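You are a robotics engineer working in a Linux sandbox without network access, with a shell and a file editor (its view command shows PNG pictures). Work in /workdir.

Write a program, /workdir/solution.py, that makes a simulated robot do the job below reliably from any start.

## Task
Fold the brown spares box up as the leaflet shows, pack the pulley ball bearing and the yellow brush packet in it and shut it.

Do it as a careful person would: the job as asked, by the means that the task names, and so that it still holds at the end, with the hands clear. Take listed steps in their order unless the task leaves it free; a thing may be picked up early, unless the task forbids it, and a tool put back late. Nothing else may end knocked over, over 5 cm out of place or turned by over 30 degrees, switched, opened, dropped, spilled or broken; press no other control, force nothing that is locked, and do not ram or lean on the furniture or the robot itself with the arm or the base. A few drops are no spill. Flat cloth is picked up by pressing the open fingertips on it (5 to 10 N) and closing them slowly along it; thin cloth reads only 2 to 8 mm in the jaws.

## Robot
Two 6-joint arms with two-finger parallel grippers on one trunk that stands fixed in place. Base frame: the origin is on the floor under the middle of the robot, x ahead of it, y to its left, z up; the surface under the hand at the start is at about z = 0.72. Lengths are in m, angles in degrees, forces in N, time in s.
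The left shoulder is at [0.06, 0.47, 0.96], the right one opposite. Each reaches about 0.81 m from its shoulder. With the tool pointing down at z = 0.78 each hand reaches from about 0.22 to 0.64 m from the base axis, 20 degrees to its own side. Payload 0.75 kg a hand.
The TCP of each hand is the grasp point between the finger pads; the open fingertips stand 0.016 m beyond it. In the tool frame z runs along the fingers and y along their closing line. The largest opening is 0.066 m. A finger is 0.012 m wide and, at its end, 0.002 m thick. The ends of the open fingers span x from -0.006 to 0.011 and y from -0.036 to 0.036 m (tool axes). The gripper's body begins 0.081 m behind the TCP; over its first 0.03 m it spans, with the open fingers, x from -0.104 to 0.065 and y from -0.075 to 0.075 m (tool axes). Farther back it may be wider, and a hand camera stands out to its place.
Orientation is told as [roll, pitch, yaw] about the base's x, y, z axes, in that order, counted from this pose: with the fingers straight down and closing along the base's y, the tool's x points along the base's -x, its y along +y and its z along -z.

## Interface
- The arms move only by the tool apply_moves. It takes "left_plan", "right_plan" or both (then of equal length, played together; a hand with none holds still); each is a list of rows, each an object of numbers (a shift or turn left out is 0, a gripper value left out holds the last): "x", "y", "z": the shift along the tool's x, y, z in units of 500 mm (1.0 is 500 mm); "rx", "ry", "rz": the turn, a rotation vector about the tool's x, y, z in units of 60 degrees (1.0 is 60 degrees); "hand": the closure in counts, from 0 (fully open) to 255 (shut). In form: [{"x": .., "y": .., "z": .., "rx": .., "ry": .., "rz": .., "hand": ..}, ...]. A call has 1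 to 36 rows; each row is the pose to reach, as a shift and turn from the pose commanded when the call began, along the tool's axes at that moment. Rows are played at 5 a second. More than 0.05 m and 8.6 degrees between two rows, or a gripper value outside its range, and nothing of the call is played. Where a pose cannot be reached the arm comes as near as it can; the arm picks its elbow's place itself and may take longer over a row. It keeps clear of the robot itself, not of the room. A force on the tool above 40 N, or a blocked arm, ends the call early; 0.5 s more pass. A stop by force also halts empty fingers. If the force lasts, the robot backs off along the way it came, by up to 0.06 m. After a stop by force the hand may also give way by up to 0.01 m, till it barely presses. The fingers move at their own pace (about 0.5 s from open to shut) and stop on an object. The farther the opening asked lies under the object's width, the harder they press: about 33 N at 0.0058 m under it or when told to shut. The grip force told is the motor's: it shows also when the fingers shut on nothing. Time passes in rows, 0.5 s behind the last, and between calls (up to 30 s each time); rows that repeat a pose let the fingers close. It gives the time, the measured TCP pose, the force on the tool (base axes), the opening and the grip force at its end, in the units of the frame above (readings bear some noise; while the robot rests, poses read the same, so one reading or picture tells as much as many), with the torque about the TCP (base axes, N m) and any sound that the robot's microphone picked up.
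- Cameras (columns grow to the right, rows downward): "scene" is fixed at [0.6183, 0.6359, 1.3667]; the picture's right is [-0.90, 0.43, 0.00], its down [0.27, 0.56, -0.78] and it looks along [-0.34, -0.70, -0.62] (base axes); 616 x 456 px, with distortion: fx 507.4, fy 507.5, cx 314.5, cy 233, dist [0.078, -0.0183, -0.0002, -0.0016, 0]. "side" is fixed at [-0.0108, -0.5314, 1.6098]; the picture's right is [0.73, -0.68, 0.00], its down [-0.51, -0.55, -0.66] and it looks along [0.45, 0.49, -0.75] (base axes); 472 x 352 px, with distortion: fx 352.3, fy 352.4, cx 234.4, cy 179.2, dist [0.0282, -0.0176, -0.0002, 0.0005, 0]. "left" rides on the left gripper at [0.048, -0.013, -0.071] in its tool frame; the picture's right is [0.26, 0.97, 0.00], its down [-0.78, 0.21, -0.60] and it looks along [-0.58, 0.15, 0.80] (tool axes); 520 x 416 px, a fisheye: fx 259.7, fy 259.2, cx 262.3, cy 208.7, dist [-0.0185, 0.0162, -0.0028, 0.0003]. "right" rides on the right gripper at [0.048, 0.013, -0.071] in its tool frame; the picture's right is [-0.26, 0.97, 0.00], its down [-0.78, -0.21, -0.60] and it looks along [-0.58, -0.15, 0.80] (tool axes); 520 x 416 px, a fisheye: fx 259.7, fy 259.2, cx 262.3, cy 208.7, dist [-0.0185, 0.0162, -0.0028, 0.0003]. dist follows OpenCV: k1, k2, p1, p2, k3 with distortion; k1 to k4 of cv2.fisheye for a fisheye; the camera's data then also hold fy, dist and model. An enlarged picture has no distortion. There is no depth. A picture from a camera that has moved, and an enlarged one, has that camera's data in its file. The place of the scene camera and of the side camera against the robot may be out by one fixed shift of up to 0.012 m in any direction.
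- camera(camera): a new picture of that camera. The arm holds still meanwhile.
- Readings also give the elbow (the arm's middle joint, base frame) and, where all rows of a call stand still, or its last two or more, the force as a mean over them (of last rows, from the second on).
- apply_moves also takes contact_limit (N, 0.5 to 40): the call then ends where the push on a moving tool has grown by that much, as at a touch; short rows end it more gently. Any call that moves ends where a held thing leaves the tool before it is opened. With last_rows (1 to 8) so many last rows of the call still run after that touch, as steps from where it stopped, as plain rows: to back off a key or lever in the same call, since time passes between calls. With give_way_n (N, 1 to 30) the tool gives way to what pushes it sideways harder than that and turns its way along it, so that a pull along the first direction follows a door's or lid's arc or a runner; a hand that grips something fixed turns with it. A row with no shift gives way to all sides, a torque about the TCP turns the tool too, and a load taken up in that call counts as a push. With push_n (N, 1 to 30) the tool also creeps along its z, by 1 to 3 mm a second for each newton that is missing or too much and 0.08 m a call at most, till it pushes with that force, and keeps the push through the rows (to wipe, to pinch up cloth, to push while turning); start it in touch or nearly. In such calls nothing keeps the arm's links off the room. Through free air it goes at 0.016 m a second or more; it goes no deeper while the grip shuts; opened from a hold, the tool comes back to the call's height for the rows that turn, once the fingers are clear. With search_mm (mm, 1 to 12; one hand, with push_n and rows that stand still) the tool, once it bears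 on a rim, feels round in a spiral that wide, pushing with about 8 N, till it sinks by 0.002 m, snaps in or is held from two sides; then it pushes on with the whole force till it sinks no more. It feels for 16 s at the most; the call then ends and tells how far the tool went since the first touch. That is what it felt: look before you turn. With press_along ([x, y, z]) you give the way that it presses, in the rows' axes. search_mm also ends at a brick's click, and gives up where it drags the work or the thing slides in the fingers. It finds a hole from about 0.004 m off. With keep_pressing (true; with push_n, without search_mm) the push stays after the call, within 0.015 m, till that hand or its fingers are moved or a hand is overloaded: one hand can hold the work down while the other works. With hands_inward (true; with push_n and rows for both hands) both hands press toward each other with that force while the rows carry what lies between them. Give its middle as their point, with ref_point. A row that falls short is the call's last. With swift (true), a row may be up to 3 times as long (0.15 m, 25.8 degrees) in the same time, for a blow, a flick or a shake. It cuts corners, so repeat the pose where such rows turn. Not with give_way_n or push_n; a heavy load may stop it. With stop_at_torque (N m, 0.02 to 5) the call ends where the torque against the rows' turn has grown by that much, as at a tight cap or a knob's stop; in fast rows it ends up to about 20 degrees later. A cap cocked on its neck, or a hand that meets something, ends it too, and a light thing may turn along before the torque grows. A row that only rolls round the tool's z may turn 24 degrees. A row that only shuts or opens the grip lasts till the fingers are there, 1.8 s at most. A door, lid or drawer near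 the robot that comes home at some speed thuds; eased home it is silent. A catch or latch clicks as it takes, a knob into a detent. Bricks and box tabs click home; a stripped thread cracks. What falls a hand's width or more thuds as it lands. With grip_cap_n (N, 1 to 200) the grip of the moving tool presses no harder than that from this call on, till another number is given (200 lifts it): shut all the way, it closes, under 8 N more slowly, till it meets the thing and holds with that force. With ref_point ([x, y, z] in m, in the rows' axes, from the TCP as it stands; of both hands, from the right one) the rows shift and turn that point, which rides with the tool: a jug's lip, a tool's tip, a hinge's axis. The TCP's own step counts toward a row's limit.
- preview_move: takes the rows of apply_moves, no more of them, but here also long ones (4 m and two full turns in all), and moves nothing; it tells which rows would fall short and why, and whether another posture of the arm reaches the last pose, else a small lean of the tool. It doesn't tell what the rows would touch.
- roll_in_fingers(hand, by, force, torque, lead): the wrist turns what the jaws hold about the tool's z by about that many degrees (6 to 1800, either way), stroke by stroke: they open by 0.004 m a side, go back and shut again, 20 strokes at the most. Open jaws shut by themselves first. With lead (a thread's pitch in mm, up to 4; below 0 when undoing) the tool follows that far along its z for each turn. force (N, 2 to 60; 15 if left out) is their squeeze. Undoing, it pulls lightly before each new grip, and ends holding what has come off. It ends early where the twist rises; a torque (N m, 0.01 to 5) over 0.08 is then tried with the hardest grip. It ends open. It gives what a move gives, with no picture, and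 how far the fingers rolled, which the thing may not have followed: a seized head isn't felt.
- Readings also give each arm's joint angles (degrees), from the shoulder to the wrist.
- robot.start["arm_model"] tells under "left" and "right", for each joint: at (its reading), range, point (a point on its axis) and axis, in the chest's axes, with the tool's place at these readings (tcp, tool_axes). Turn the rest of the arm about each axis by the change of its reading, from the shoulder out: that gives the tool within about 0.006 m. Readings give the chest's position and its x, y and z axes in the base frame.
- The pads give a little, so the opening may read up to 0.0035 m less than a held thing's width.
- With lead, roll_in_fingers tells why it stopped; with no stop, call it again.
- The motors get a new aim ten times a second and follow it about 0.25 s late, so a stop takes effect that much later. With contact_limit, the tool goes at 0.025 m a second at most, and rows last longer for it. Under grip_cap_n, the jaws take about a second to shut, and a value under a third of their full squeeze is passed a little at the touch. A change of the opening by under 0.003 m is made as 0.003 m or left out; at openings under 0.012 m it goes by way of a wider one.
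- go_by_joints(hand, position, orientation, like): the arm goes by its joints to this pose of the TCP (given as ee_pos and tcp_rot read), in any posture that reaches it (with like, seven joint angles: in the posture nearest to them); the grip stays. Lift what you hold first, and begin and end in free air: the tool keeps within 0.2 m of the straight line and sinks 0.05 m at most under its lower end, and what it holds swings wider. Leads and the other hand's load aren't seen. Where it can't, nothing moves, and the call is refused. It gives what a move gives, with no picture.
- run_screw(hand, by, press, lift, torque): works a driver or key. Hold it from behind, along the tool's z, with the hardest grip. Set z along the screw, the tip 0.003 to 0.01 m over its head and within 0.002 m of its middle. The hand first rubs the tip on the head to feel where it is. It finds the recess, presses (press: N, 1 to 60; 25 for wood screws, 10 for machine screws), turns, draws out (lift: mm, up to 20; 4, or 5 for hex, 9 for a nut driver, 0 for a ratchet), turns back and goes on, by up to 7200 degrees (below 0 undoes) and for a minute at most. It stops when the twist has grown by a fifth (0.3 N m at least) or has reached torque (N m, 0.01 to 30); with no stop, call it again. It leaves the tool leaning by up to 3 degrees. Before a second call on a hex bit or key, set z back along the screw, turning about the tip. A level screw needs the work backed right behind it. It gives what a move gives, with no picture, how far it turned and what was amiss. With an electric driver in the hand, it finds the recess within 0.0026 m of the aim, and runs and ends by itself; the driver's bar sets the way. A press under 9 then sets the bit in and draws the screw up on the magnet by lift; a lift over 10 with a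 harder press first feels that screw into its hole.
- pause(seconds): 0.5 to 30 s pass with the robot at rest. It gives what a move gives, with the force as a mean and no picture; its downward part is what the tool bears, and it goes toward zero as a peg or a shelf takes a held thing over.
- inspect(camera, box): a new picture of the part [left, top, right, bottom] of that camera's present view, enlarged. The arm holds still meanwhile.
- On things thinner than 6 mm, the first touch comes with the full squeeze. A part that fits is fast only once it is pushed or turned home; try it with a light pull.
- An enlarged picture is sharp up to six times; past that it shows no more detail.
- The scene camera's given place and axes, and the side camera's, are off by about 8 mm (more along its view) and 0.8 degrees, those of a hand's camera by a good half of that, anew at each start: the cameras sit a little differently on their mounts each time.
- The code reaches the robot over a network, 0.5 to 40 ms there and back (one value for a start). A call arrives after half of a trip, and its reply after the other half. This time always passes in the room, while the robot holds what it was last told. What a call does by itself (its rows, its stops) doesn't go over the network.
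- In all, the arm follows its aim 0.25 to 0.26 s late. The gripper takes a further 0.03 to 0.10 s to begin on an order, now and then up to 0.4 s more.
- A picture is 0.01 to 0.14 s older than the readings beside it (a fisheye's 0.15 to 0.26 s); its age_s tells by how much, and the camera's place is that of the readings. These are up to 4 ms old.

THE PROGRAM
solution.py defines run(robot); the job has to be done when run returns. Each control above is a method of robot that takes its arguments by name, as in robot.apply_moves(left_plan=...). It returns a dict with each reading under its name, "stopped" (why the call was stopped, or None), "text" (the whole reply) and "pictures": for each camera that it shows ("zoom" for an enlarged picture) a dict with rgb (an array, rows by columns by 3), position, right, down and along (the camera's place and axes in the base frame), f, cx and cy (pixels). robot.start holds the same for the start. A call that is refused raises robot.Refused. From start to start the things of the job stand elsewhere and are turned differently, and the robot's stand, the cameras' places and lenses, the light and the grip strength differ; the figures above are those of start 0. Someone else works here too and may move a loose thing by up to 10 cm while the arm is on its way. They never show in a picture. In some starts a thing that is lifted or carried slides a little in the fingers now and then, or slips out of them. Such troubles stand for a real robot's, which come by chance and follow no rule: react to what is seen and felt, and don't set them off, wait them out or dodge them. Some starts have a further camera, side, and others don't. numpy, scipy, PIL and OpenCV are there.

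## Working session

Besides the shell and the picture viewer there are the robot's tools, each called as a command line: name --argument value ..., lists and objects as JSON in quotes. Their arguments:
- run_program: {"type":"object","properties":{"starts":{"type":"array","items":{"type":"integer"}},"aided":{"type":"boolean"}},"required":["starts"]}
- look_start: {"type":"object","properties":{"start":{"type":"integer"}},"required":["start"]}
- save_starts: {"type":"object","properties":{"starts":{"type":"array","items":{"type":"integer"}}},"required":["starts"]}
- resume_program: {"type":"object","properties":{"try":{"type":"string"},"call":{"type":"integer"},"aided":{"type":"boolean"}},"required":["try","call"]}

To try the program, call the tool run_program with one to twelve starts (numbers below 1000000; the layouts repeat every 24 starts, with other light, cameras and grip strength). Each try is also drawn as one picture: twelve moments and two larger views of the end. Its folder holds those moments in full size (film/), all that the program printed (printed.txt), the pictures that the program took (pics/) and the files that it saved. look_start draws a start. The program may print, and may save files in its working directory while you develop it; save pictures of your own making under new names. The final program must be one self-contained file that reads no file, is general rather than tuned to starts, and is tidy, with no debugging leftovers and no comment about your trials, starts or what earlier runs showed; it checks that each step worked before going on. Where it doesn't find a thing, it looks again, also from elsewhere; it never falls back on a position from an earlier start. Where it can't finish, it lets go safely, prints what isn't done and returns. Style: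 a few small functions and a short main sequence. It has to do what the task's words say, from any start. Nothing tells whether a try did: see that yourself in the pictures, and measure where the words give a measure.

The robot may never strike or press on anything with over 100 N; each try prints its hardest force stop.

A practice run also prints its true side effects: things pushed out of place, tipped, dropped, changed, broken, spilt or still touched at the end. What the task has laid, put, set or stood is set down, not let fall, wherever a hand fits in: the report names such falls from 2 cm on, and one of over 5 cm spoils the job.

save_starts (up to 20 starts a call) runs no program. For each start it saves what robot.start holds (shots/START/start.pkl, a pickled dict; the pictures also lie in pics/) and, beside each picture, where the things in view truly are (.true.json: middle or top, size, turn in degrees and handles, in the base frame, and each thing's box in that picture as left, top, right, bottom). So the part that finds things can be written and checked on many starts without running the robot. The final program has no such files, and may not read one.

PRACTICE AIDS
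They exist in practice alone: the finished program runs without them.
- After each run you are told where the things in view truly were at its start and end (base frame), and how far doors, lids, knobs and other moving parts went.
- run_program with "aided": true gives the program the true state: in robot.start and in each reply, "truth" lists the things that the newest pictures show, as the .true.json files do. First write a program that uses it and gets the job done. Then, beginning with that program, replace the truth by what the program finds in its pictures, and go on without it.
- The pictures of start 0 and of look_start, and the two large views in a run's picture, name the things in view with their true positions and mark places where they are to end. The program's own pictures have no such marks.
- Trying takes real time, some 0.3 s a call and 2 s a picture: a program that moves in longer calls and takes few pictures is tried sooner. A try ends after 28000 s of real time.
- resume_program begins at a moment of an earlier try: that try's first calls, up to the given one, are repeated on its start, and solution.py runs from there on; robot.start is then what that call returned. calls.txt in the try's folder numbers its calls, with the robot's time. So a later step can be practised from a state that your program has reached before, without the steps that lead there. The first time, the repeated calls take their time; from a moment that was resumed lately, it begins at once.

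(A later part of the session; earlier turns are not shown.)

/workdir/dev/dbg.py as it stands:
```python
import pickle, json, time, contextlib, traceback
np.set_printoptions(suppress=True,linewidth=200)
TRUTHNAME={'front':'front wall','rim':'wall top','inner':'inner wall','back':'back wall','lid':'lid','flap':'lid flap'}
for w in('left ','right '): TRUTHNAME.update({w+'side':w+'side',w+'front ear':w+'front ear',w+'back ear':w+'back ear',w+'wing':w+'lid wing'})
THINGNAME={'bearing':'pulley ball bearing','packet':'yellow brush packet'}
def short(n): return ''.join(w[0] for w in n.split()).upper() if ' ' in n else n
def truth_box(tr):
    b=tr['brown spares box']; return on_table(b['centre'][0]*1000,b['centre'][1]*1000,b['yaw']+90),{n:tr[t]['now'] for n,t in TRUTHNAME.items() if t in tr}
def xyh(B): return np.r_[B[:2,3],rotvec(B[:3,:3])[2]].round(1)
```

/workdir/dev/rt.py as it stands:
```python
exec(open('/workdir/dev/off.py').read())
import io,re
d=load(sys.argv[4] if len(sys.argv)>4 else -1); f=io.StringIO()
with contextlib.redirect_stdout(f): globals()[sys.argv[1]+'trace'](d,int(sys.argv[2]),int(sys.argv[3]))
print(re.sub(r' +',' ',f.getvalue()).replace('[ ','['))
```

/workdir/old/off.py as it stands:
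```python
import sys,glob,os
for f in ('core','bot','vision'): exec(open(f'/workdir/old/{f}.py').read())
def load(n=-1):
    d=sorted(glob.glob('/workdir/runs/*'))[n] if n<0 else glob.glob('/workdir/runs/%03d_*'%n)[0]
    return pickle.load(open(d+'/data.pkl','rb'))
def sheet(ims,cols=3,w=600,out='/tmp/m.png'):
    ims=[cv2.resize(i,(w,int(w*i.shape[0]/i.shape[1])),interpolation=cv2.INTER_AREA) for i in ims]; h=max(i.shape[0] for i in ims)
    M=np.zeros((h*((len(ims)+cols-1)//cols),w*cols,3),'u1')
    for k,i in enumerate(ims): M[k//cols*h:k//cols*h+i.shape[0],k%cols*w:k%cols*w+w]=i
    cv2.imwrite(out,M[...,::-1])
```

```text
truly, parts that move: brown spares box wall top turns from 90 (shut) to 0 (open) degrees: -0 at the start, -0 to 108.1 on the way, 83.7 at the end; brown spares box inner wall turns from 90 (shut) to 0 (open) degrees: 0 at the start, 0 to 110.7 on the way, 95.2 at the end; brown spares box front wall turns from 90 (shut) to 0 (open) degrees: -0 at the start, -0.3 to 91.8 on the way, 89.2 at the end; brown spares box right front ear turns from 90 (shut) to 0 (open) degrees: -0 at the start, -27.8 to 150.4 on the way, 89.5 at the end; brown spares box left front ear turns from 90 (shut) to 0 (open) degrees: -0 at the start, -28 to 149.8 on the way, 89.5 at the end; brown spares box right side turns from 90 (shut) to 0 (open) degrees: 0 at the start, -0.1 to 145.9 on the way, 89.3 at the end; brown spares box left lid wing turns from 90 (shut) to 0 (open) degrees: 0 at the start, 0 to 162.8 on the way, 95.6 at the end; brown spares box lid flap turns from 90 (shut) to 0 (open) degrees: 0 at the start, 0 to 101.8 on the way, 85.7 at the end

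start 70: the program ran to its end; ended at 1604 s after 856 calls; force stops 0; side effects: none; picture: runs/075_start70/film.png
truly, at the start (base frame, m): brown spares box middle [0.3, 0.051, 0.721], turned -61.0 degrees; pulley ball bearing middle [0.291, 0.235, 0.731], turned 17.0 degrees; brown spares box inside top [0.301, 0.052, 0.723], turned -61.0 degrees; yellow brush packet middle [0.45, -0.141, 0.731], turned -178.0 degrees; brown spares box right front ear middle [0.276, -0.077, 0.721], turned to -0.0 degrees (shut 90.0, open 0.0); brown spares box right side middle [0.348, -0.038, 0.721], turned to 0.0 degrees (shut 90.0, open 0.0); brown spares box left back ear middle [0.322, 0.178, 0.721], turned to 0.0 degrees (shut 90.0, open 0.0); brown spares box front wall middle [0.228, 0.012, 0.721], turned to -0.0 degrees (shut 90.0, open 0.0); brown spares box wall top middle [0.208, 0.001, 0.721], turned to -0.0 degrees (shut 90.0, open 0.0); brown spares box left side middle [0.251, 0.14, 0.721], turned to 0.0 degrees (shut 90.0, open 0.0); brown spares box inner wall middle [0.188, -0.009, 0.721], turned to 0.0 degrees (shut 90.0, open 0.0); brown spares box back wall middle [0.371, 0.09, 0.721], turned to -0.0 degrees (shut 90.0, open 0.0); brown spares box left lid wing middle [0.396, 0.208, 0.721], turned to 0.0 degrees (shut 90.0, open 0.0); brown spares box lid middle [0.438, 0.126, 0.721], turned to -0.0 degrees (shut 90.0, open 0.0); brown spares box right back ear middle [0.419, 0.001, 0.721], turned to 0.0 degrees (shut 90.0, open 0.0); brown spares box left front ear middle [0.179, 0.1, 0.721], turned to -0.0 degrees (shut 90.0, open 0.0)
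truly, at the end (base frame, m): brown spares box middle [0.309, -0.013, 0.721], turned -11.0 degrees; pulley ball bearing middle [0.286, 0.016, 0.734], turned 108.0 degrees; brown spares box inside top [0.31, -0.011, 0.723], turned -11.0 degrees; yellow brush packet middle [0.343, -0.003, 0.734], turned -133.0 degrees; brown spares box lid flap middle [0.32, 0.042, 0.871], turned to 53.9 degrees (shut 90.0, open 0.0); brown spares box lid middle [0.325, 0.063, 0.808], turned to 46.7 degrees (shut 90.0, open 0.0); brown spares box left lid wing middle [0.246, 0.064, 0.808], turned to 90.6 degrees (shut 90.0, open 0.0); brown spares box wall top middle [0.298, -0.07, 0.761], turned to 90.1 degrees (shut 90.0, open 0.0); brown spares box right front ear middle [0.354, -0.081, 0.741], turned to 89.5 degrees (shut 90.0, open 0.0); brown spares box right lid wing middle [0.397, 0.034, 0.809], turned to 90.5 degrees (shut 90.0, open 0.0); brown spares box front wall middle [0.297, -0.074, 0.741], turned to 89.2 degrees (shut 90.0, open 0.0); brown spares box inner wall middle [0.299, -0.067, 0.741], turned to 88.9 degrees (shut 90.0, open 0.0); leaflet middle [0.678, -0.318, 0.853], turned -94.0 degrees; brown spares box back wall middle [0.324, 0.059, 0.737], turned to 51.5 degrees (shut 90.0, open 0.0); brown spares box left back ear middle [0.262, 0.056, 0.741], turned to 88.8 degrees (shut 90.0, open 0.0); brown spares box left front ear middle [0.241, -0.059, 0.741], turned to 89.5 degrees (shut 90.0, open 0.0)
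truly, parts that move: brown spares box right front ear turns from 90 (shut) to 0 (open) degrees: -0 at the start, -29.9 to 150 on the way, 89.5 at the end; brown spares box right side turns from 90 (shut) to 0 (open) degrees: 0 at the start, -0.1 to 146.9 on the way, 89.4 at the end; brown spares box left back ear turns from 90 (shut) to 0 (open) degrees: 0 at the start, -14.3 to 150.8 on the way, 88.8 at the end; brown spares box front wall turns from 90 (shut) to 0 (open) degrees: -0 at the start, -0.4 to 91 on the way, 89.2 at the end; brown spares box wall top turns from 90 (shut) to 0 (open) degrees: -0 at the start, -0 to 106.1 on the way, 90.1 at the end; brown spares box left side turns from 90 (shut) to 0 (open) degrees: 0 at the start, -0.1 to 141.1 on the way, 88.9 at the end; brown spares box inner wall turns from 90 (shut) to 0 (open) degrees: 0 at the start, -2 to 108.7 on the way, 88.9 at the end; brown spares box back wall turns from 90 (shut) to 0 (open) degrees: -0 at the start, -0.3 to 90.7 on the way, 51.5 at the end
```

```bash
cd /workdir; python dev/summ.py 075; echo; sed -n '/STEP 13/,$p' runs/075_start60/log.txt
```

```text
== 075_start50 |0@46 |1@59 |2@72 33 86 |3@115 32 88 |4@148 85 |5@175 86 |6@190 90 |7@217 89 |8@232 1/5/23 38/5/21 |9@265 cc 89/80/98 |10@311 0 1 -0 1 16 52 |11@414 27 94 |12@459 40 96 |13@491 |14@509 |15@527 36/0 |16@558 86/91/88 The box is folded, packed and  calls 604 sim 1214 real 2057 c
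    16: END front=89 rim=83 inner=96 back=86 lid=91 flap=88 LS=88 LFE=90 LBE=89 LW=95 RS=90 RFE=90 RBE=89 RW=94
== 075_start53 |0@46 |1@59 |2@72 7 28 86 |3@133 7 24 87 |4@183 89 |5@211 90 |6@226 90 |7@253 90 |8@268 4/7/3 40/13/2 |9@301 cc 89/80/99 |10@354 18 47 |11@398 27 96 |12@444 39 97 |13@476 |14@494 |15@512 36/0 |16@543 87/94/85 The box is folded, packed and  calls 591 sim 1176 real 2016 c
    16: END front=89 rim=84 inner=95 back=87 lid=94 flap=85 LS=89 LFE=90 LBE=89 LW=95 RS=91 RFE=90 RBE=89 RW=95
== 075_start55 |0@46 |1@59 |2@59 6 32 86 |3@119 6 23 87 |4@170 89 |5@198 90 |6@213 90 |7@240 90 |8@255 -0/3/28 34/3/29 |9@288 cc 89/81/98 |10@336 5 35 51 |11@398 8 34 98 |12@462 41 96 |13@494 |14@512 |15@530 36/0 |16@561 87/94/85 The box is folded, packed and  calls 610 sim 1218 real 2100 c
    16: END front=89 rim=82 inner=97 back=87 lid=94 flap=85 LS=89 LFE=90 LBE=90 LW=94 RS=90 RFE=90 RBE=89 RW=97
== 075_start56 |0@46 |1@59 |2@72 27 86 |3@114 32 87 |4@147 89 |5@175 90 |6@190 90 |7@217 89 |8@232 0/5/22 38/6/20 |9@265 cc 89/81/98 |10@315 24 49 |11@359 28 94 |12@404 41 96 |13@436 |14@454 |15@472 36/0 |16@503 87/93/86 The box is folded, packed and  calls 551 sim 1152 real 1964 c
    16: END front=89 rim=82 inner=97 back=87 lid=93 flap=86 LS=89 LFE=90 LBE=89 LW=95 RS=90 RFE=90 RBE=89 RW=93
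== 075_start58 |0@46 |1@59 |2@72 6 29 88 |3@133 7 31 86 |4@183 89 |5@210 89 |6@225 86 |7@252 86 |8@267 4/6/5 40/12/4 |9@299 cc 89/82/97 |10@348 8 34 51 |11@410 6 40 94 |12@473 39 97 |13@505 |14@523 |15@541 36/0 |16@572 87/94/86 The box is folded, packed and  calls 617 sim 1228 real 2177 c
    16: END front=89 rim=84 inner=95 back=87 lid=94 flap=86 LS=89 LFE=90 LBE=89 LW=96 RS=90 RFE=90 RBE=89 RW=94
== 075_start59 |0@46 |1@59 |2@72 5 28 86 |3@132 25 86 |4@165 85 |5@192 89 |6@207 86 |7@234 90 |8@249 4/9/1 40/11/0 |9@282 cc 89/82/97 |10@340 7 29 45 |11@402 27 93 |12@447 40 96 |13@479 |14@497 |15@515 36/0 |16@546 87/92/87 The box is folded, packed and  calls 599 sim 1212 real 2037 c
    #100 look [332.1 8.6 5.2] off [7.1 -3.4 -0.8] pur 0.99 LS=5(5)
    #414 look [279.6 80.7 -11.8] off [7.6 -2.3 -0.8] pur 0.99
    #433 look [279.6 80.3 -11.8] off [7.6 -2.7 -0.8] pur 0.99 RW=27(27)
    #447 look [280.6 79.5 -11.8] off [7.6 -2.5 -0.8] pur 0.99 RW=93(93)
    #465 look [280.5 79.4 -11.7] off [7.5 -2.6 -0.7] pur 0.99 LW=40(40)
    16: END front=89 rim=84 inner=95 back=87 lid=92 flap=87 LS=89 LFE=90 LBE=89 LW=95 RS=89 RFE=90 RBE=89 RW=92
== 075_start60 |0@49 |1@62 |2@75 20 87 |3@117 16 87 |4@150 90 |5@177 89 |6@192 89 |7@219 90 |8@234 0/12/1 40/14/-0 |9@267 cc 89/82/97 |10@313 0 1 1 18 52 |11@401 27 96 |12@446 38 96 |13@478 |14@496 calls 616 sim 1195 real 1930 c
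    s: #46 spot bearing 0.32 NO
    14: #499 spot packet 0.51 NO
    14: Trouble: the packet is no longer where it was
    14: #516 spot packet 0.48 NO
    14: Trouble: the packet is no longer where it was
    14: #533 spot packet 0.54 NO
    14: Trouble: the packet is no longer where it was
    14: #550 spot packet 0.51 NO
    14: Trouble: the packet is no longer where it was
    14: #567 spot packet 0.51 NO
    14: Trouble: the packet is no longer where it was
    14: #584 spot packet 0.50 NO
    14: Trouble: the packet is no longer where it was
    14: #601 spot packet 0.49 NO
    14: Trouble: the packet is no longer where it was
    14: Not done: pack the packet, raise the lid, shut the lid
    14: END front=89 rim=82 inner=97 back=0 lid=-0 flap=51 LS=88 LFE=90 LBE=89 LW=96 RS=90 RFE=90 RBE=90 RW=96
== 075_start61 |0@46 |1@59 |2@72 25 86 |3@114 33 86 |4@147 89 |5@174 90 |6@189 89 |7@216 86 |8@231 0/4/24 34/5/24 |9@264 cc 89/81/97 |10@310 7 34 51 |11@372 27 92 |12@417 40 96 |13@449 |14@467 |15@485 36/0 |16@516 87/94/85 The box is folded, packed and  calls 563 sim 1129 real 1937 c
    16: END front=89 rim=83 inner=96 back=87 lid=94 flap=85 LS=89 LFE=90 LBE=89 LW=94 RS=89 RFE=90 RBE=89 RW=92
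== 075_start63 |0@46 |1@59 |2@72 7 28 86 |3@132 8 26 87 |4@182 90 |5@210 90 |6@225 90 |7@252 90 |8@267 4/5/1 40/12/0 |9@299 cc 89/80/99 |10@355 8 33 46 |11@417 25 93 |12@462 41 95 |13@494 |14@512 |15@530 36/0 |16@561 87/94/86 The box is folded, packed and  calls 606 sim 1219 real 2184 c
    16: END front=89 rim=82 inner=97 back=87 lid=94 flap=86 LS=89 LFE=90 LBE=89 LW=93 RS=89 RFE=90 RBE=89 RW=92
== 075_start66 |0@46 |1@59 |2@72 29 86 |3@125 8 27 87 |4@176 84 |5@204 85 |6@219 89 |7@246 89 |8@261 4/6/0 6/6/1 43/6/-0 |9@311 50/53/2 53/2 17/52/-1 cc 89/82/97 |10@430 6 34 48 |11@491 8 29 95 |12@554 38 96 |13@586 |14@604 |15@622 36/0 |16@653 86/91/88 96 87/96/83 The box is folded, packed and  calls 723 sim 1460 real 2287 c
    #82 look [321.7 15.6 30.1] off [7.7 0.6 0.1] pur 1.00
    #92 look [317.9 13.8 0.3] off [7.9 -0.2 -0.7] pur 0.99
    #111 look [318.9 15.5 0.2] off [7.9 0.5 -0.8] pur 0.99 LS=29(29)
    #125 look [319.5 16.5 0.2] off [8.5 0.5 0.2] pur 0.99 LS=84(86)
    #144 look [320.3 15.3 0.2] off [8.3 1.3 0.2] pur 0.99 RS=8(8)
    #162 look [320.7 14.4 0.1] off [7.7 1.4 0.1] pur 0.99 RS=25(27)
    #176 look [321.2 13.3 0.2] off [8.2 0.3 0.2] pur 0.99 RS=86(87)
    #189 look [385. 0.1 89.4] off [8. 0.1 -0.6] pur 0.99
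    #204 look [386. -1.5 89.8] off [8. -0.5 -0.2] pur 0.99 LFE=89(84)
    #219 look [387.3 0.5 89.5] off [8.3 -0.5 -0.5] pur 1.00 LBE=89(85) LFE=89(84)
    #231 look [331.3 16.8 89.8] off [8.3 -0.2 -0.2] pur 0.99 LBE=89(85) LFE=89(84)
    #246 look [331.4 16.4 89.9] off [7.4 0.4 -0.1] pur 0.99 RFE=88(89) LBE=89(85) LFE=89(84)
    #261 look [332.5 18.3 90. ] off [7.5 0.3 0. ] pur 1.00 RBE=89(89) LBE=89(85) LFE=89(84)
    #280 look [333. 17.6 90. ] off [8. -0.4 0. ] pur 0.99 front=4(4) rim=-1(6) inner=9(0) LBE=89(85) LFE=89(84)
    #297 look [333.8 16.8 90. ] off [7.8 -0.2 0. ] pur 0.99 front=6(6) rim=0(6) inner=8(1) LBE=90(85) LFE=89(84)
    #311 look [334.7 16.1 90. ] off [7.7 0.1 0. ] pur 1.00 front=46(43) rim=5(6) inner=-8(-0) LBE=89(85) RS=82(73) LS=82(70)
    9: * call 337 stopped row 3 (right hand): the force on the tool passed its limit at 40
    #349 look [336.3 49.9 90.1] off [8.3 0.9 0.1] pur 0.99 front=49(50) rim=35(53) inner=18(2) LBE=89(85)
    #361 look [328.9 16.9 89.5] off [7.9 0.9 -0.5] pur 0.99 rim=35(53) inner=17(2) LBE=90(85)
    9: * call 369 stopped row 2 (right hand): the force on the tool passed its limit at 46
    #381 look [329.3 15.7 89.4] off [8.3 0.7 -0.6] pur 1.00 front=17(17) rim=35(52) inner=15(-1) LBE=90(85)
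    #430 look [332.8 15.1 90.4] off [7.8 0.1 -0.6] pur 1.00 front=88(89) rim=80(82) inner=99(97) LBE=90(85)
    #442 look [336.3 -22.4 84.9] off [8.3 -0.4 -0.1] pur 0.99 LBE=90(85)
    #460 look [336.5 -22.7 85. ] off [7.5 -0.7 0. ] pur 0.99 flap=7(6) LBE=90(85)
    #478 look [337. -21.9 85.1] off [8. 0.1 0.1] pur 0.99 flap=35(34) LBE=90(85)
    #491 look [337.3 -21.5 85.1] off [8.3 -0.5 0.1] pur 0.99 flap=46(48) LBE=90(85)
    #503 look [279.3 77.8 -11.9] off [8.3 0.8 0.1] pur 0.98 LBE=90(85)
    #522 look [279.4 77.5 -12. ] off [8.4 0.5 0. ] pur 0.99 RW=8(8) LBE=90(85)
    #540 look [279.7 77.1 -12. ] off [7.7 0.1 0. ] pur 0.99 RW=29(29) LBE=90(85)
    #554 look [279.9 77.5 -12. ] off [7.9 0.5 0. ] pur 0.98 RW=94(95) LBE=89(85)
    #572 look [279.3 77.5 -11.8] off [7.3 0.5 0.2] pur 0.99 LW=38(38) RBE=85(89) LBE=89(85)
    #586 look [280.3 78. -11.8] off [8.3 1. 0.2] pur 0.99 LW=97(96) RBE=85(89) LBE=89(85)
    #601 look [278.5 83.1 -12.2] off [7.5 0.1 -0.2] pur 0.98 LBE=89(85)
    #619 look [278.5 83.1 -12.2] off [7.5 0.1 -0.2] pur 0.98 LBE=89(85)
    #634 look [313.9 3.1 79. ] off [7.9 0.1 0. ] pur 0.99 LBE=89(85)
    #653 look [314.6 3. 77.7] off [7.6 2. -0.3] pur 0.99 back=38(36) lid=-2(0) RBE=85(89)
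    #710 look [306.7 13.2 77.2] off [7.7 2.2 0.2] pur 0.99 lid=81(96) rim=80(84) inner=99(95) RBE=85(89) LS=85(90)
    16: END front=89 rim=84 inner=95 back=87 lid=96 flap=83 LS=90 LFE=90 LBE=89 LW=95 RS=90 RFE=90 RBE=89 RW=94
== 075_start67 |0@49 |1@62 |2@75 17 86 |3@128 17 86 |4@160 89 |5@188 85 |6@203 90 |7@230 86 |8@245 4/9/4 40/12/3 |9@278 cc 89/81/98 |10@336 8 35 45 |11@399 28 94 |12@444 42 97 |13@477 |14@495 |15@513 36/0 |16@544 87/94/86 The box is folded, packed and  calls 592 sim 1196 real 2150 c
    s: #46 spot bearing 0.23 NO
    16: END front=89 rim=84 inner=95 back=87 lid=94 flap=86 LS=89 LFE=90 LBE=89 LW=96 RS=89 RFE=90 RBE=89 RW=93
== 075_start70 |0@46 |1@59 |2@72 20 83 |3@114 15 87 |4@146 -0 89 |5@173 90 |6@188 89 |7@215 89 |8@230 0/19/1 33/26/1 |9@264 cc 89/80/98 |10@311 7 27 46 |11@373 28 93 |12@418 38 95 |13@450 |14@468 |15@486 35/0 |16@517 51/44/51 52/46/52 52 85/80/86 51/46/54 50/46/54 52/47/54 52/47/54 47/54 52/47/54 calls 856 sim 1604 real 2531 c
    16: Trouble: the flap has not gone in behind the front wall
    16: Trouble: the flap has not gone in behind the front wall
    #627 look [314.3 0.6 80.5] off [7.3 0.6 0.5] pur 0.96 flap=20(52) LW=99(93) rim=80(86) inner=99(93) LS=84(89)
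    16: Trouble: the flap has not gone in behind the front wall
    16: Trouble: the right hand has no hold of the card
    #690 look [321. -27.4 80.3] off [8. 8.6 0.3] pur 0.97 back=66(51) lid=41(46) flap=9(54) LW=99(92) rim=80(90) inner=99(89) LS=84(89)
    #703 look [315.9 -1.8 80.3] off [7.9 8.2 0.3] pur 0.96 back=65(50) lid=39(46) flap=9(54) LW=99(92) rim=80(90) inner=99(89) LS=85(89)
    16: Trouble: the flap has not gone in behind the front wall
    16: Trouble: the flap has not gone in behind the front wall
    16: Trouble: the flap has not gone in behind the front wall
    16: Not done: shut the lid
    16: END front=89 rim=90 inner=89 back=52 lid=47 flap=54 LS=89 LFE=90 LBE=89 LW=91 RS=89 RFE=90 RBE=89 RW=90

STEP 13 pack the bearing call 478 t=992
  #481 spot bearing 1.93 [360. 373.   0.] off [6. 0.] 0
  #493 look [277.2  85.1 -11.7] off [ 5.2  0.1 -0.7] pur 0.99 RW=90(96) RBE=85(90)
  #496 spot bearing 2.15 [291. 108.   0.] off [5. 0.] 0
STEP 14 pack the packet call 496 t=1024
  #499 spot packet 0.51 NO 
Trouble: the packet is no longer where it was
  #510 look [277.2  85.3 -11.7] off [ 5.2  0.3 -0.7] pur 0.99 RW=89(96) RBE=85(90) RS=86(90)
  #513 spot packet 1.08 [ 473.3 -255.7  -48. ] off [5.3 0.3] 2
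  #516 spot packet 0.48 NO 
Trouble: the packet is no longer where it was
  #527 look [277.   85.  -11.6] off [ 5.   0.  -0.6] pur 0.99 RW=89(96) RBE=85(90)
  #530 spot packet 1.07 [ 473.3 -256.   -48. ] off [5.3 0. ] 2
  #533 spot packet 0.54 NO 
Trouble: the packet is no longer where it was
  #544 look [277.1  84.7 -11.5] off [ 5.1 -0.3 -0.5] pur 0.99 RW=88(96) RBE=85(90)
  #547 spot packet 1.10 [ 473.3 -256.   -52. ] off [5.3 0. ] -2
  #550 spot packet 0.51 NO 
Trouble: the packet is no longer where it was
  #561 look [277.2  84.7 -11.5] off [ 5.2 -0.3 -0.5] pur 0.99 RW=89(96)
  #564 spot packet 1.07 [ 473.3 -256.   -48. ] off [5.3 0. ] 2
  #567 spot packet 0.51 NO 
Trouble: the packet is no longer where it was
  #578 look [277.1  84.5 -11.5] off [ 5.1 -0.5 -0.5] pur 0.99 RW=88(96)
  #581 spot packet 1.09 [ 473.3 -256.   -51. ] off [5.3 0. ] -1
  #584 spot packet 0.50 NO 
Trouble: the packet is no longer where it was
  #595 look [277.3  84.6 -11.5] off [ 5.3 -0.4 -0.5] pur 0.99 RW=88(96)
  #598 spot packet 1.08 [ 473.3 -256.   -48. ] off [5.3 0. ] 2
  #601 spot packet 0.49 NO 
Trouble: the packet is no longer where it was
  #612 look [277.2  84.6 -11.5] off [ 5.2 -0.4 -0.5] pur 0.99 RW=87(96)
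  #615 spot packet 1.07 [ 473.3 -256.   -48. ] off [5.3 0. ] 2
Not done: pack the packet, raise the lid, shut the lid
calls 616 sim 1195 real 1930 cpu 39 00:56:13
END front=89 rim=82 inner=97 back=0 lid=-0 flap=51 LS=88 LFE=90 LBE=89 LW=96 RS=90 RFE=90 RBE=90 RW=96
```

```bash
cd /workdir && cat runs/075_start70/log.txt | cut -c1-170
```

```text
  #46 spot bearing 1.65 [294. 236.   0.] off [3. 1.] 0
  #46 spot packet 1.08 [ 456.2 -140.6    4. ] off [6.2 0.4] 2
  #46 survey [305.7  52.3  28.6] off [ 5.7  1.3 -0.4] misfit [0.5 0.8 0.9 0.7 0.9 0.3 0.4 0.5 0.8 0.5 0.5 0.5 0.7]
STEP 0 set the bearing aside call 46 t=86
  #49 spot bearing 2.10 [294. 235.   0.] off [3. 0.] 0
  #59 spot bearing 2.40 [292. 375.   0.] off [1. 2.] 0
STEP 1 set the packet aside call 59 t=113
  #62 spot packet 1.15 [ 453.8 -141.2    2. ] off [ 3.8 -0.2] 0
  #72 spot packet 1.08 [ 481.  -252.8  -44. ] off [ 3.  -0.8] 2
STEP 2 fold up the left side call 72 t=142
  #82 look [319.8  10.3   3.4] off [5.8 1.3 0.4] pur 0.99 
  #100 look [320.3  11.    3.4] off [6.3 1.  0.4] pur 0.99 LS=22(20)
  #114 look [320.8  11.7   3.2] off [5.8 0.7 0.2] pur 0.98 LS=81(83) LFE=-14(-0) LBE=-14(-0)
STEP 3 fold up the right side call 114 t=228
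  #132 look [320.8  12.    3.2] off [5.8 2.  0.2] pur 0.98 RS=15(15) LFE=-14(-0) LBE=-14(-0)
  #146 look [321.8  10.6   3.3] off [5.8 1.6 0.3] pur 0.98 RS=84(87) LFE=-14(-0) LBE=-14(-0)
STEP 4 fold in the left front ear call 146 t=292
  #158 look [382.8  -0.9  89.2] off [5.8 1.1 0.2] pur 0.98 LFE=-14(-0) LBE=-14(-0)
  #173 look [383.4  -2.3  89.4] off [5.4 0.7 0.4] pur 0.98 LFE=89(89) LBE=-14(-0)
STEP 5 fold in the left back ear call 173 t=361
  #188 look [384.5  -0.3  89.1] off [5.5 0.7 0.1] pur 0.99 LBE=89(90)
STEP 6 fold in the right front ear call 188 t=402
  #200 look [329.7  16.   89.5] off [5.7 1.  0.5] pur 0.99 
  #215 look [329.5  15.2  89.3] off [5.5 0.2 0.3] pur 0.99 RFE=89(89)
STEP 7 fold in the right back ear call 215 t=465
  #230 look [330.3  16.5  89.5] off [5.3 0.5 0.5] pur 0.99 RBE=89(89)
STEP 8 fold up the front wall call 230 t=506
  #250 look [330.6  15.9  89.4] off [5.6 0.9 0.4] pur 0.99 front=1(0) rim=7(19) inner=14(1)
  #264 look [331.2  15.   89.4] off [5.2 0.  0.4] pur 0.99 front=34(33) rim=8(26) inner=18(1)
STEP 9 roll the inner wall in call 264 t=573
  * call 290 stopped row 4 (right hand): the held thing left the tool; the commanded 
  * call 292 stopped row 4 (right hand): the held thing left the tool; the commanded 
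  * call 298 heard click, click
  #311 look [335.   14.8  90.2] off [5.  0.8 0.2] pur 0.98 front=89(89) rim=80(80) inner=99(98) LS=84(88)
STEP 10 fold up the flap call 311 t=658
  #323 look [335.9 -22.4  84.6] off [5.9 0.6 0.6] pur 0.99 
  #341 look [336.3 -22.5  84.9] off [ 6.3  0.5 -0.1] pur 0.99 flap=7(7)
  #360 look [336.4 -22.3  85. ] off [6.4 0.7 0. ] pur 0.99 flap=23(27)
  #373 look [336.8 -22.9  85.1] off [6.8 0.1 0.1] pur 0.99 flap=43(46)
STEP 11 fold up the right wing call 373 t=765
  #385 look [275.7  79.5 -12. ] off [5.7 0.5 0. ] pur 0.98 
  #404 look [275.1  78.  -12.1] off [ 6.1  1.  -0.1] pur 0.98 RW=28(28)
  #418 look [275.3  77.9 -12.2] off [ 5.3  0.9 -0.2] pur 0.98 RW=94(93)
STEP 12 fold up the left wing call 418 t=866
  #436 look [275.8  78.2 -12.5] off [ 5.8  0.2 -0.5] pur 0.98 LW=37(38)
  #450 look [276.6  78.6 -12.5] off [ 5.6  0.6 -0.5] pur 0.98 LW=98(95)
STEP 13 pack the bearing call 450 t=931
  #453 spot bearing 2.05 [292. 373.   0.] off [1. 0.] 0
  #465 look [273.9  83.5 -13.6] off [5.9 0.5 0.4] pur 0.97 LS=84(88)
  #468 spot bearing 2.46 [291.3 110.7   0. ] off [ 5.3 -1.3] 0
STEP 14 pack the packet call 468 t=963
  #471 spot packet 1.04 [ 481.4 -252.3  -46. ] off [ 3.4 -0.3] 0
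  #483 look [271.9  81.6 -13.5] off [5.9 0.6 0.5] pur 0.97 
  #486 spot packet 1.22 [272.   49.4 -45. ] off [ 8.  -0.6] -1
STEP 15 raise the lid call 486 t=1000
  #498 look [315.1   1.1  78.6] off [6.1 0.1 0.6] pur 0.98 
  #517 look [310.8  -1.5  76. ] off [6.8 1.5 0. ] pur 0.98 back=38(35) lid=-2(0)
STEP 16 shut the lid call 517 t=1068
Trouble: the flap has not gone in behind the front wall
  #567 look [310.2 -12.2  75.7] off [6.2 1.8 0.7] pur 0.97 back=55(51) lid=46(44) flap=16(51) LW=99(95) rim=80(84) inner=99(94)
Trouble: the flap has not gone in behind the front wall
  #615 look [306.8 -24.4  74.4] off [5.8 0.6 0.4] pur 0.97 back=53(52) lid=47(46) flap=19(52) LW=99(93) rim=80(86) inner=99(93)
  #627 look [314.3   0.6  80.5] off [7.3 0.6 0.5] pur 0.96 flap=20(52) LW=99(93) rim=80(86) inner=99(93) LS=84(89)
Trouble: the flap has not gone in behind the front wall
  #675 look [315.  -12.2  79.7] off [ 7.  -0.2 -0.3] pur 0.97 back=83(85) lid=49(80) flap=102(86) LW=99(92) rim=80(86) inner=99(92) LS=83(89)
Trouble: the right hand has no hold of the card
  #690 look [321.  -27.4  80.3] off [8.  8.6 0.3] pur 0.97 back=66(51) lid=41(46) flap=9(54) LW=99(92) rim=80(90) inner=99(89) LS=84(89)
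  #703 look [315.9  -1.8  80.3] off [7.9 8.2 0.3] pur 0.96 back=65(50) lid=39(46) flap=9(54) LW=99(92) rim=80(90) inner=99(89) LS=85(89)
Trouble: the flap has not gone in behind the front wall
  #749 look [317.4 -15.1  79.6] off [ 6.4 -0.1  0.6] pur 0.97 back=53(52) lid=55(47) flap=-10(54) LW=99(91) rim=80(90) inner=99(89)
Trouble: the flap has not gone in behind the front wall
  #796 look [316.3 -28.   78.5] off [ 6.3 -1.   0.5] pur 0.97 back=51(52) lid=56(47) flap=-11(54) LW=99(91) rim=80(90) inner=99(89)
  #808 look [316.6  -1.2  80.6] off [ 5.6 -0.2  0.6] pur 0.98 lid=57(47) flap=-11(54) LW=99(91) rim=80(90) inner=99(89)
Trouble: the flap has not gone in behind the front wall
  #855 look [315.2 -13.7  79. ] off [ 6.2 -0.7  0. ] pur 0.97 back=51(52) lid=57(47) flap=-17(54) LW=99(91) rim=80(90) inner=99(89)
Not done: shut the lid
calls 856 sim 1604 real 2531 cpu 47 01:03:46
END front=89 rim=90 inner=89 back=52 lid=47 flap=54 LS=89 LFE=90 LBE=89 LW=91 RS=89 RFE=90 RBE=89 RW=90
```

```bash
cd /workdir && sed -n '/def lidtrace/,/^def [a-z]*(/p' dev/off.py | cut -c1-420; python dev/rt.py lid 536 556 075_start70 | cut -c1-200; echo; python dev/rt.py lid 522 543 075_start56 | cut -c1-200; cat dev/hook.py | cut -c1-300
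```

```text
def lidtrace(d,first,last):
    """fingertips about the true back crease: left upper, left lower, right middle; and the flap's root and edge"""
    L,R=d['arms']['left'],d['arms']['right']
    for e in d['log']:
        if first<=e['n']<=last and 'left_opening' in e:
            L.read(e); R.read(e); F=on_table(*e['truth'][0])@pose([61.5,0,0]); a=e['truth'][1]; b,l,f=a['back'],a['lid'],a['flap']
            t=lambda T,k,o: apply(inv(F)@T,FINGERTIP+k*o/2*Y)[::2].round().astype(int)
            root=on_lid(b,l,LID,0)
            print(e['n'],'Lup',t(L.pose,-1,L.opening),'Llo',t(L.pose,1,L.opening),t(e['goal']['left'][0],1,L.opening),'F',(F[:3,:3].T@e['left_force'])[::2].round().astype(int),'R',t(R.pose,0,0),t(e['goal']['right'][0],0,0),'F',(F[:3,:3].T@e['right_force'])[::2].round().astype(int),'| %.0f %.0f %.0f'%(b,l,f),root.round().astype(int),(root+arc(31,b+l+f)).round().astype(int),e['truth'][0].round().astype(int),'t',e['trut
def rolltrace(d,first,last):
536 Lup [-47 71] Llo [1 25] [0 27] F [5 6] R [-160 53] [-160 53] F [7 -7] | 91 54 39 [-93 105] [-124 103] [305 -10 75] t 0
537 Lup [-47 72] Llo [1 26] [1 27] F [6 5] R [-123 122] [-123 124] F [-7 2] | 91 54 39 [-93 105] [-124 103] [305 -11 75] t 0
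538 Lup [-47 72] Llo [1 26] [1 27] F [6 4] R [-118 102] [-118 104] F [-8 5] | 91 54 46 [-93 105] [-123 100] [305 -11 75] t 0
539 Lup [-47 72] Llo [1 26] [4 27] F [1 3] R [-113 98] [-115 99] F [-7 3] | 91 54 57 [-92 106] [-121 95] [305 -14 75] t 0
540 Lup [-46 72] Llo [2 26] [4 27] F [1 3] R [-113 97] [-114 99] F [-6 5] | 91 54 58 [-93 106] [-121 94] [304 -14 75] t 0
541 Lup [-46 72] Llo [2 26] [4 27] F [2 3] R [-113 98] [-114 99] F [-4 4] | 91 54 58 [-93 106] [-121 94] [304 -14 75] t 0
542 Lup [-46 72] Llo [1 26] [4 27] F [0 2] R [-112 89] [-112 91] F [-10 6] | 90 56 69 [-94 103] [-120 85] [305 -14 75] t 0
543 Lup [-46 72] Llo [2 26] [4 27] F [2 2] R [-111 90] [-112 91] F [-6 4] | 90 57 69 [-94 103] [-119 85] [305 -14 75] t 0
544 Lup [-45 72] Llo [3 26] [4 27] F [3 3] R [-111 90] [-112 91] F [-6 5] | 88 59 67 [-93 103] [-119 85] [305 -14 75] t 0
545 Lup [-44 68] Llo [4 23] [3 27] F [0 -3] R [-111 84] [-110 84] F [-8 6] | 83 67 66 [-93 97] [-118 79] [305 -13 75] t 0
546 Lup [-44 68] Llo [4 23] [3 27] F [1 -4] R [-110 82] [-110 84] F [-8 7] | 82 68 67 [-93 96] [-117 78] [305 -13 75] t 0
547 Lup [-44 68] Llo [4 23] [3 27] F [0 -3] R [-110 83] [-110 84] F [-9 4] | 82 68 68 [-93 97] [-117 78] [305 -13 75] t 0
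548 Lup [-45 66] Llo [4 23] [3 27] F [4 -8] R [-107 77] [-106 80] F [-11 5] | 82 69 80 [-93 95] [-113 71] [305 -13 75] t 0
549 Lup [-45 67] Llo [4 23] [3 27] F [2 -8] R [-106 77] [-106 80] F [-9 5] | 82 68 82 [-93 95] [-112 71] [305 -13 75] t 0
550 Lup [-48 64] Llo [5 24] [5 27] F [4 -8] R [-108 67] [-108 68] F [-1 4] | 83 72 85 [-98 87] [-114 60] [302 -14 76] t 0
551 Lup [-52 62] Llo [3 26] [4 27] F [9 -2] R [-111 57] [-111 59] F [-1 4] | 84 77 86 [-104 76] [-115 47] [304 -14 75] t 1
552 Lup [-55 56] Llo [3 25] [4 27] F [11 3] R [-113 48] [-113 50] F [-2 4] | 85 79 84 [-105 71] [-117 42] [303 -13 76] t 0
553 Lup [-59 56] Llo [2 30] [4 27] F [12 14] R [-114 47] [-113 50] F [-3 5] | 90 73 91 [-109 72] [-117 42] [303 -13 76] t 0
554 Lup [-59 56] Llo [2 31] [4 27] F [15 20] R [-115 47] [-113 50] F [-3 4] | 91 73 92 [-109 72] [-117 42] [303 -13 76] t 0
555 Lup [-59 56] Llo [3 34] [4 27] F [18 24] R [-114 47] [-112 50] F [-4 4] | 91 73 92 [-109 72] [-117 42] [304 -14 76] t 0
556 Lup [-58 56] Llo [4 34] [3 34] F [-1 0] R [-115 46] [-114 47] F [-1 0] | 89 75 88 [-108 72] [-117 43] [304 -14 75] t 0


522 Lup [-49 72] Llo [-1 27] [-1 27] F [4 5] R [-166 53] [-166 53] F [7 -9] | 91 55 39 [-94 104] [-125 101] [316 0 76] t 0
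523 Lup [-50 73] Llo [-2 27] [-1 27] F [3 6] R [-128 122] [-126 123] F [-8 2] | 91 55 39 [-94 104] [-125 101] [316 0 76] t 0
524 Lup [-49 73] Llo [-1 27] [0 27] F [4 4] R [-120 102] [-119 103] F [-9 5] | 91 55 45 [-94 103] [-125 97] [316 -1 76] t 0
525 Lup [-49 73] Llo [-1 27] [1 27] F [6 4] R [-118 97] [-118 99] F [-9 3] | 91 56 54 [-95 102] [-124 91] [316 -2 76] t 0
526 Lup [-49 73] Llo [-1 27] [1 27] F [4 5] R [-117 98] [-118 99] F [-8 4] | 91 56 55 [-95 103] [-124 91] [316 -2 76] t 0
527 Lup [-48 71] Llo [-1 26] [1 27] F [6 3] R [-118 97] [-118 99] F [-7 2] | 91 56 56 [-95 103] [-124 91] [316 -2 76] t 0
528 Lup [-49 71] Llo [-1 26] [1 27] F [5 2] R [-116 89] [-115 91] F [-10 6] | 91 58 72 [-96 100] [-120 80] [316 -2 76] t 0
529 Lup [-48 70] Llo [0 25] [1 27] F [6 -2] R [-112 84] [-112 84] F [-11 6] | 88 62 84 [-96 98] [-114 73] [316 -2 76] t 0
530 Lup [-49 69] Llo [0 25] [1 27] F [4 -9] R [-109 77] [-109 80] F [-12 8] | 87 63 98 [-96 96] [-108 68] [316 -2 76] t 0
531 Lup [-53 65] Llo [-1 26] [3 27] F [3 -9] R [-111 67] [-111 68] F [-2 4] | 88 68 103 [-101 88] [-107 57] [313 -3 77] t 0
532 Lup [-52 66] Llo [1 26] [4 27] F [5 -7] R [-110 66] [-110 68] F [-4 5] | 87 68 104 [-100 88] [-106 58] [313 -4 77] t 0
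533 Lup [-53 66] Llo [0 26] [4 27] F [4 -6] R [-110 66] [-110 68] F [-1 5] | 87 68 106 [-100 89] [-105 58] [313 -4 76] t 1
534 Lup [-55 64] Llo [0 29] [5 27] F [3 -3] R [-111 58] [-111 59] F [-2 3] | 88 70 104 [-102 84] [-107 54] [313 -5 76] t 0
535 Lup [-55 64] Llo [0 29] [4 27] F [2 -2] R [-113 56] [-111 59] F [-5 3] | 87 70 104 [-102 85] [-107 54] [314 -5 76] t 0
536 Lup [-55 64] Llo [0 28] [4 27] F [2 -2] R [-113 56] [-111 59] F [-3 5] | 87 70 103 [-102 85] [-107 54] [314 -5 76] t 0
537 Lup [-56 60] Llo [2 28] [4 27] F [6 4] R [-114 47] [-112 50] F [-1 4] | 84 77 99 [-104 76] [-109 45] [315 -5 76] t 0
538 Lup [-58 49] Llo [3 23] [2 27] F [5 5] R [-116 47] [-114 50] F [0 2] | 86 86 90 [-109 57] [-113 26] [315 -3 76] t 0
539 Lup [-59 49] Llo [2 23] [2 27] F [1 3] R [-143 80] [-144 80] F [8 -8] | 86 86 90 [-109 57] [-113 26] [315 -3 76] t 0
540 Lup [-59 46] Llo [3 24] [2 27] F [6 5] R [-144 79] [-144 80] F [8 -7] | 86 89 89 [-110 50] [-113 20] [315 -3 76] t 0
541 Lup [-59 41] Llo [4 22] [2 27] F [6 5] R [-144 80] [-144 80] F [8 -7] | 87 93 86 [-111 42] [-113 11] [315 -3 76] t 0
542 Lup [-60 41] Llo [3 22] [2 27] F [4 5] R [-144 80] [-144 80] F [8 -7] | 87 93 86 [-111 40] [-113 9] [315 -3 76] t 0
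543 Lup [-59 40] Llo [4 22] [2 27] F [4 -1] R [-145 80] [-144 80] F [8 -6] | 87 93 86 [-111 40] [-113 9] [315 -3 76] t 0

exec(open('/workdir/dev/off.py').read())
# hook position (along, out) on the true flap during the first tuck of each run
for r in sorted(glob.glob('/workdir/runs/%s_*'%sys.argv[1])):
    d=pickle.load(open(r+'/data.pkl','rb'))
    if 16 not in d['marks']: continue
    m={k:pickle.loads(v) for k,v in d['marks'].items()}; A={}
    for a in m['end']['arms']: arm=A[a['name']]=Arm.__new__(Arm); arm.__dict__.update(a)
    out=[]; go=None
    for e in d['log']:
        if e['n']>m[16]['n'] and 'left_opening' in e and 'goal' in e:
            R=A['right']; R.read(e); L=A['left']; L.read(e); F=on_table(*e['truth'][0])@pose([61.5,0,0]); a=e['truth'][1]; b,l,f=a['back'],a['lid'],a['flap']
            t=apply(inv(F)@R.pose,FINGERTIP)[::2]; v=t-on_lid(b,l,LID,0); s,o=np.dot(v,arc(1,b+l+f)),np.dot(v,arc(1,b+l+f-90))
            if go is None and b>85 and l>45 and t[1]>100 and R.opening<3: go=0; lo=apply(inv(F)@L.pose,FINGERTIP+33*Y)[::2]; out.append('Llo%s'%lo.round().astype(int))
            if go is not None:
                if go in(0,1,2,4,7,10,13,16): out.append('%.0f/%.0f(%.0f,%.0f)'%(b+l-90,f,s,o))
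                go+=1
                if go>16: break
    print(r[14:],*out)
```

```bash
cd /workdir && grep -h -H "survey" runs/07[05]_*/log.txt | sed 's/runs.//; s/.log.txt: *#[0-9]* survey//' ; python dev/hook.py 075
```

```text
070_start42 [436.1 133.7  28.8] off [ 7.1 -1.3 -0.2] misfit [0.3 0.4 0.3 0.4 0.4 0.3 0.3 0.3 0.4 0.3 0.3 0.4]
070_start44 [381.1 -38.7   8.8] off [ 4.1  0.3 -0.2] misfit [0.4 0.4 0.5 0.4 0.3 0.5 0.5 0.4 0.4 0.4 0.5 0.4 0.4 0.4]
070_start46 [306.7  51.7  28.5] off [ 6.7  0.7 -0.5] misfit [0.5 0.6 0.8 0.8 0.7 0.3 0.6 0.7 0.4 0.4 0.4 0.6]
070_start47 [324.5 -34.7 -27. ] off [-1.5  0.3  0. ] misfit [0.3 0.3 0.4 0.2 0.4 0.3 0.3 0.3 0.6 0.5 0.4 0.5 0.5 0.3]
070_start48 [341.9  20.3   9.2] off [-1.1 -0.7  0.2] misfit [0.4 0.4 0.3 0.5 0.4 0.3 0.2 0.4 0.3 0.5 0.3 0.2 0.3 0.4]
070_start49 [365.6 -21.9   7.5] off [1.6 2.1 0.5] misfit [0.5 0.3 0.5 0.4 0.3 0.3 0.5 0.5 0.3 0.3 0.4 0.3 0.4 0.5]
070_start51 [321.1 -33.8  -1.8] off [-2.9 -0.8  0.2] misfit [0.4 0.4 0.5 0.3 0.3 0.4 0.3 0.3 0.3 0.4 0.3 0.5 0.2]
070_start52 [357.2 151.1  27.9] off [-0.8  1.1 -0.1] misfit [0.2 0.2 0.3 0.2 0.2 0.2 0.2 0.2 0.2 0.3]
070_start54 [332.4 -15.3   9.8] off [0.4 3.7 0.8] misfit [0.4 0.2 0.4 0.4 0.3 0.2 0.4 0.3 0.3 0.3 0.3 0.3 0.3 0.3]
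070_start57 [329.3  72.4 -20.8] off [-0.7 -0.6  0.2] misfit [0.5 0.4 0.2 0.3 0.4 0.4 0.3 0.3 0.3 0.5 0.3 0.2 0.2 0.3]
070_start65 [332.3 -15.6  18.3] off [ 3.3 -1.6 -0.7] misfit [0.4 0.2 0.3 0.4 0.3 0.4 0.4 0.3 0.4 0.4 0.4 0.3 0.4 0.4]
070_start69 [377.7  75.   29.5] off [0.7 6.  0.5] misfit [0.3 0.4 0.3 0.4 0.3 0.4 0.3 0.4 0.3 0.3 0.2 0.3 0.3 0.5]
075_start50 [383.7 117.3 -27.8] off [1.7 1.3 0.2] misfit [0.3 0.3 0.2 0.3 0.3 0.3 0.3 0.3 0.4 0.3 0.3 0.4 0.3]
075_start53 [295.9 -33.5  24.8] off [-2.1 -4.5 -1.2] misfit [0.2 0.3 0.2 0.3 0.2 0.3 0.3 0.4 0.4 0.4 0.4 0.4 0.3 0.4]
075_start55 [322.7 -18.3 -39.4] off [-4.3 -1.3 -0.4] misfit [0.3 0.4 0.4 0.2 0.3 0.3 0.3 0.4 0.4 0.5 0.3 0.5 0.3 0.2]
075_start56 [334.8 -78.6   6.3] off [ 0.8 -2.6 -0.7] misfit [0.3 0.3 0.3 0.2 0.2 0.2 0.3 0.5 0.6 0.6 0.6 0.3 0.7 0.4]
075_start58 [331.7  -3.9  29. ] off [ 0.7 -2.9 -1. ] misfit [0.4 0.5 0.3 0.4 0.4 0.4 0.4 0.3 0.3 0.3 0.3 0.3 0.3 0.3]
075_start59 [ 371.3 -110.7   20. ] off [ 4.3 -3.7 -1. ] misfit [0.6 0.5 0.6 0.3 0.4 0.4 0.6 0.3 0.3 0.3 0.4 0.3 0.5 0.4]
075_start60 [284.4  65.5 -24.4] off [ 5.4  0.5 -0.4] misfit [0.3 0.3 0.3 0.3 0.4 0.3 0.3 0.3 0.3 0.3 0.2 0.3 0.2]
075_start61 [352.7  22.9 -33.5] off [-4.3 -0.1 -0.5] misfit [0.4 0.5 0.4 0.3 0.3 0.4 0.4 0.3 0.3 0.4 0.4 0.3 0.2 0.3]
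075_start63 [315.1 -59.3 -20. ] off [-0.9  3.7  0. ] misfit [0.2 0.3 0.3 0.3 0.2 0.3 0.3 0.3 0.3 0.4 0.4 0.3 0.2]
075_start66 [436.6 134.7  28.9] off [ 7.6 -0.3 -0.1] misfit [0.2 0.2 0.3 0.3 0.3 0.2 0.3 0.3 0.3 0.2 0.2 0.3]
075_start67 [398.9 -22.6  80.3] off [-0.1 -2.6 -0.7] misfit [0.4 0.3 0.6 0.5 0.5 0.3 0.4 0.5 0.5 0.5 0.6 0.6 0.5 0.3]
075_start70 [305.7  52.3  28.6] off [ 5.7  1.3 -0.4] misfit [0.5 0.8 0.9 0.7 0.9 0.3 0.4 0.5 0.8 0.5 0.5 0.5 0.7]
075_start50 Llo[ 1 26] 57/41(29,20) 57/47(24,3) 56/61(23,2) 56/62(21,2) 57/74(21,2) 62/89(21,2) 75/95(23,1) 87/88(-29,33)
075_start53 Llo[-4 27] 56/38(35,21) 56/46(28,4) 56/57(27,4) 56/57(27,5) 61/98(23,8) 65/104(26,7) 69/97(29,7) 83/90(-18,41)
075_start55 Llo[-2 27] 56/41(32,21) 56/47(27,3) 56/58(25,3) 56/80(24,4) 61/96(21,4) 69/104(24,4) 72/100(28,4) 81/90(12,5)
075_start56 Llo[-2 27] 56/39(32,21) 56/45(25,4) 57/54(24,3) 57/56(23,4) 60/98(22,5) 65/106(24,6) 67/103(30,6) 82/90(-18,37)
075_start58 Llo[ 0 26] 57/40(30,20) 57/44(25,3) 57/53(23,2) 57/78(22,3) 61/92(21,3) 70/96(23,4) 82/90(-17,36) 90/86(-36,35)
075_start59 Llo[-2 27] 55/37(31,19) 55/48(27,2) 56/54(25,2) 56/54(23,2) 58/70(23,2) 60/73(23,2) 66/94(23,4) 69/96(27,4)
075_start61 Llo[ 0 26] 57/41(28,23) 57/41(25,3) 58/52(21,2) 57/54(21,2) 58/70(21,2) 62/85(20,3) 76/90(24,3) 87/88(-29,35)
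075_start63 Llo[ 4 26] 57/39(24,23) 57/39(20,2) 57/48(16,1) 58/49(16,1) 62/66(15,1) 75/87(14,-0) 82/90(-19,34) 90/86(-37,33)
075_start66 Llo[ 2 25] 57/39(26,22) 57/39(22,2) 57/49(20,2) 57/50(18,1) 58/69(18,0) 68/87(19,0) 74/97(26,0) 87/88(-31,33)
075_start67 Llo[-2 27] 56/38(32,19) 56/44(26,3) 56/52(26,4) 56/76(25,4) 60/92(24,5) 65/101(24,4) 69/94(30,4) 82/90(-18,39)
075_start70 Llo[ 1 26] 55/39(29,19) 55/46(25,1) 54/57(22,0) 55/58(22,-0) 57/67(22,-1) 60/68(22,-0) 66/85(22,-2) 74/91(25,-1)
```

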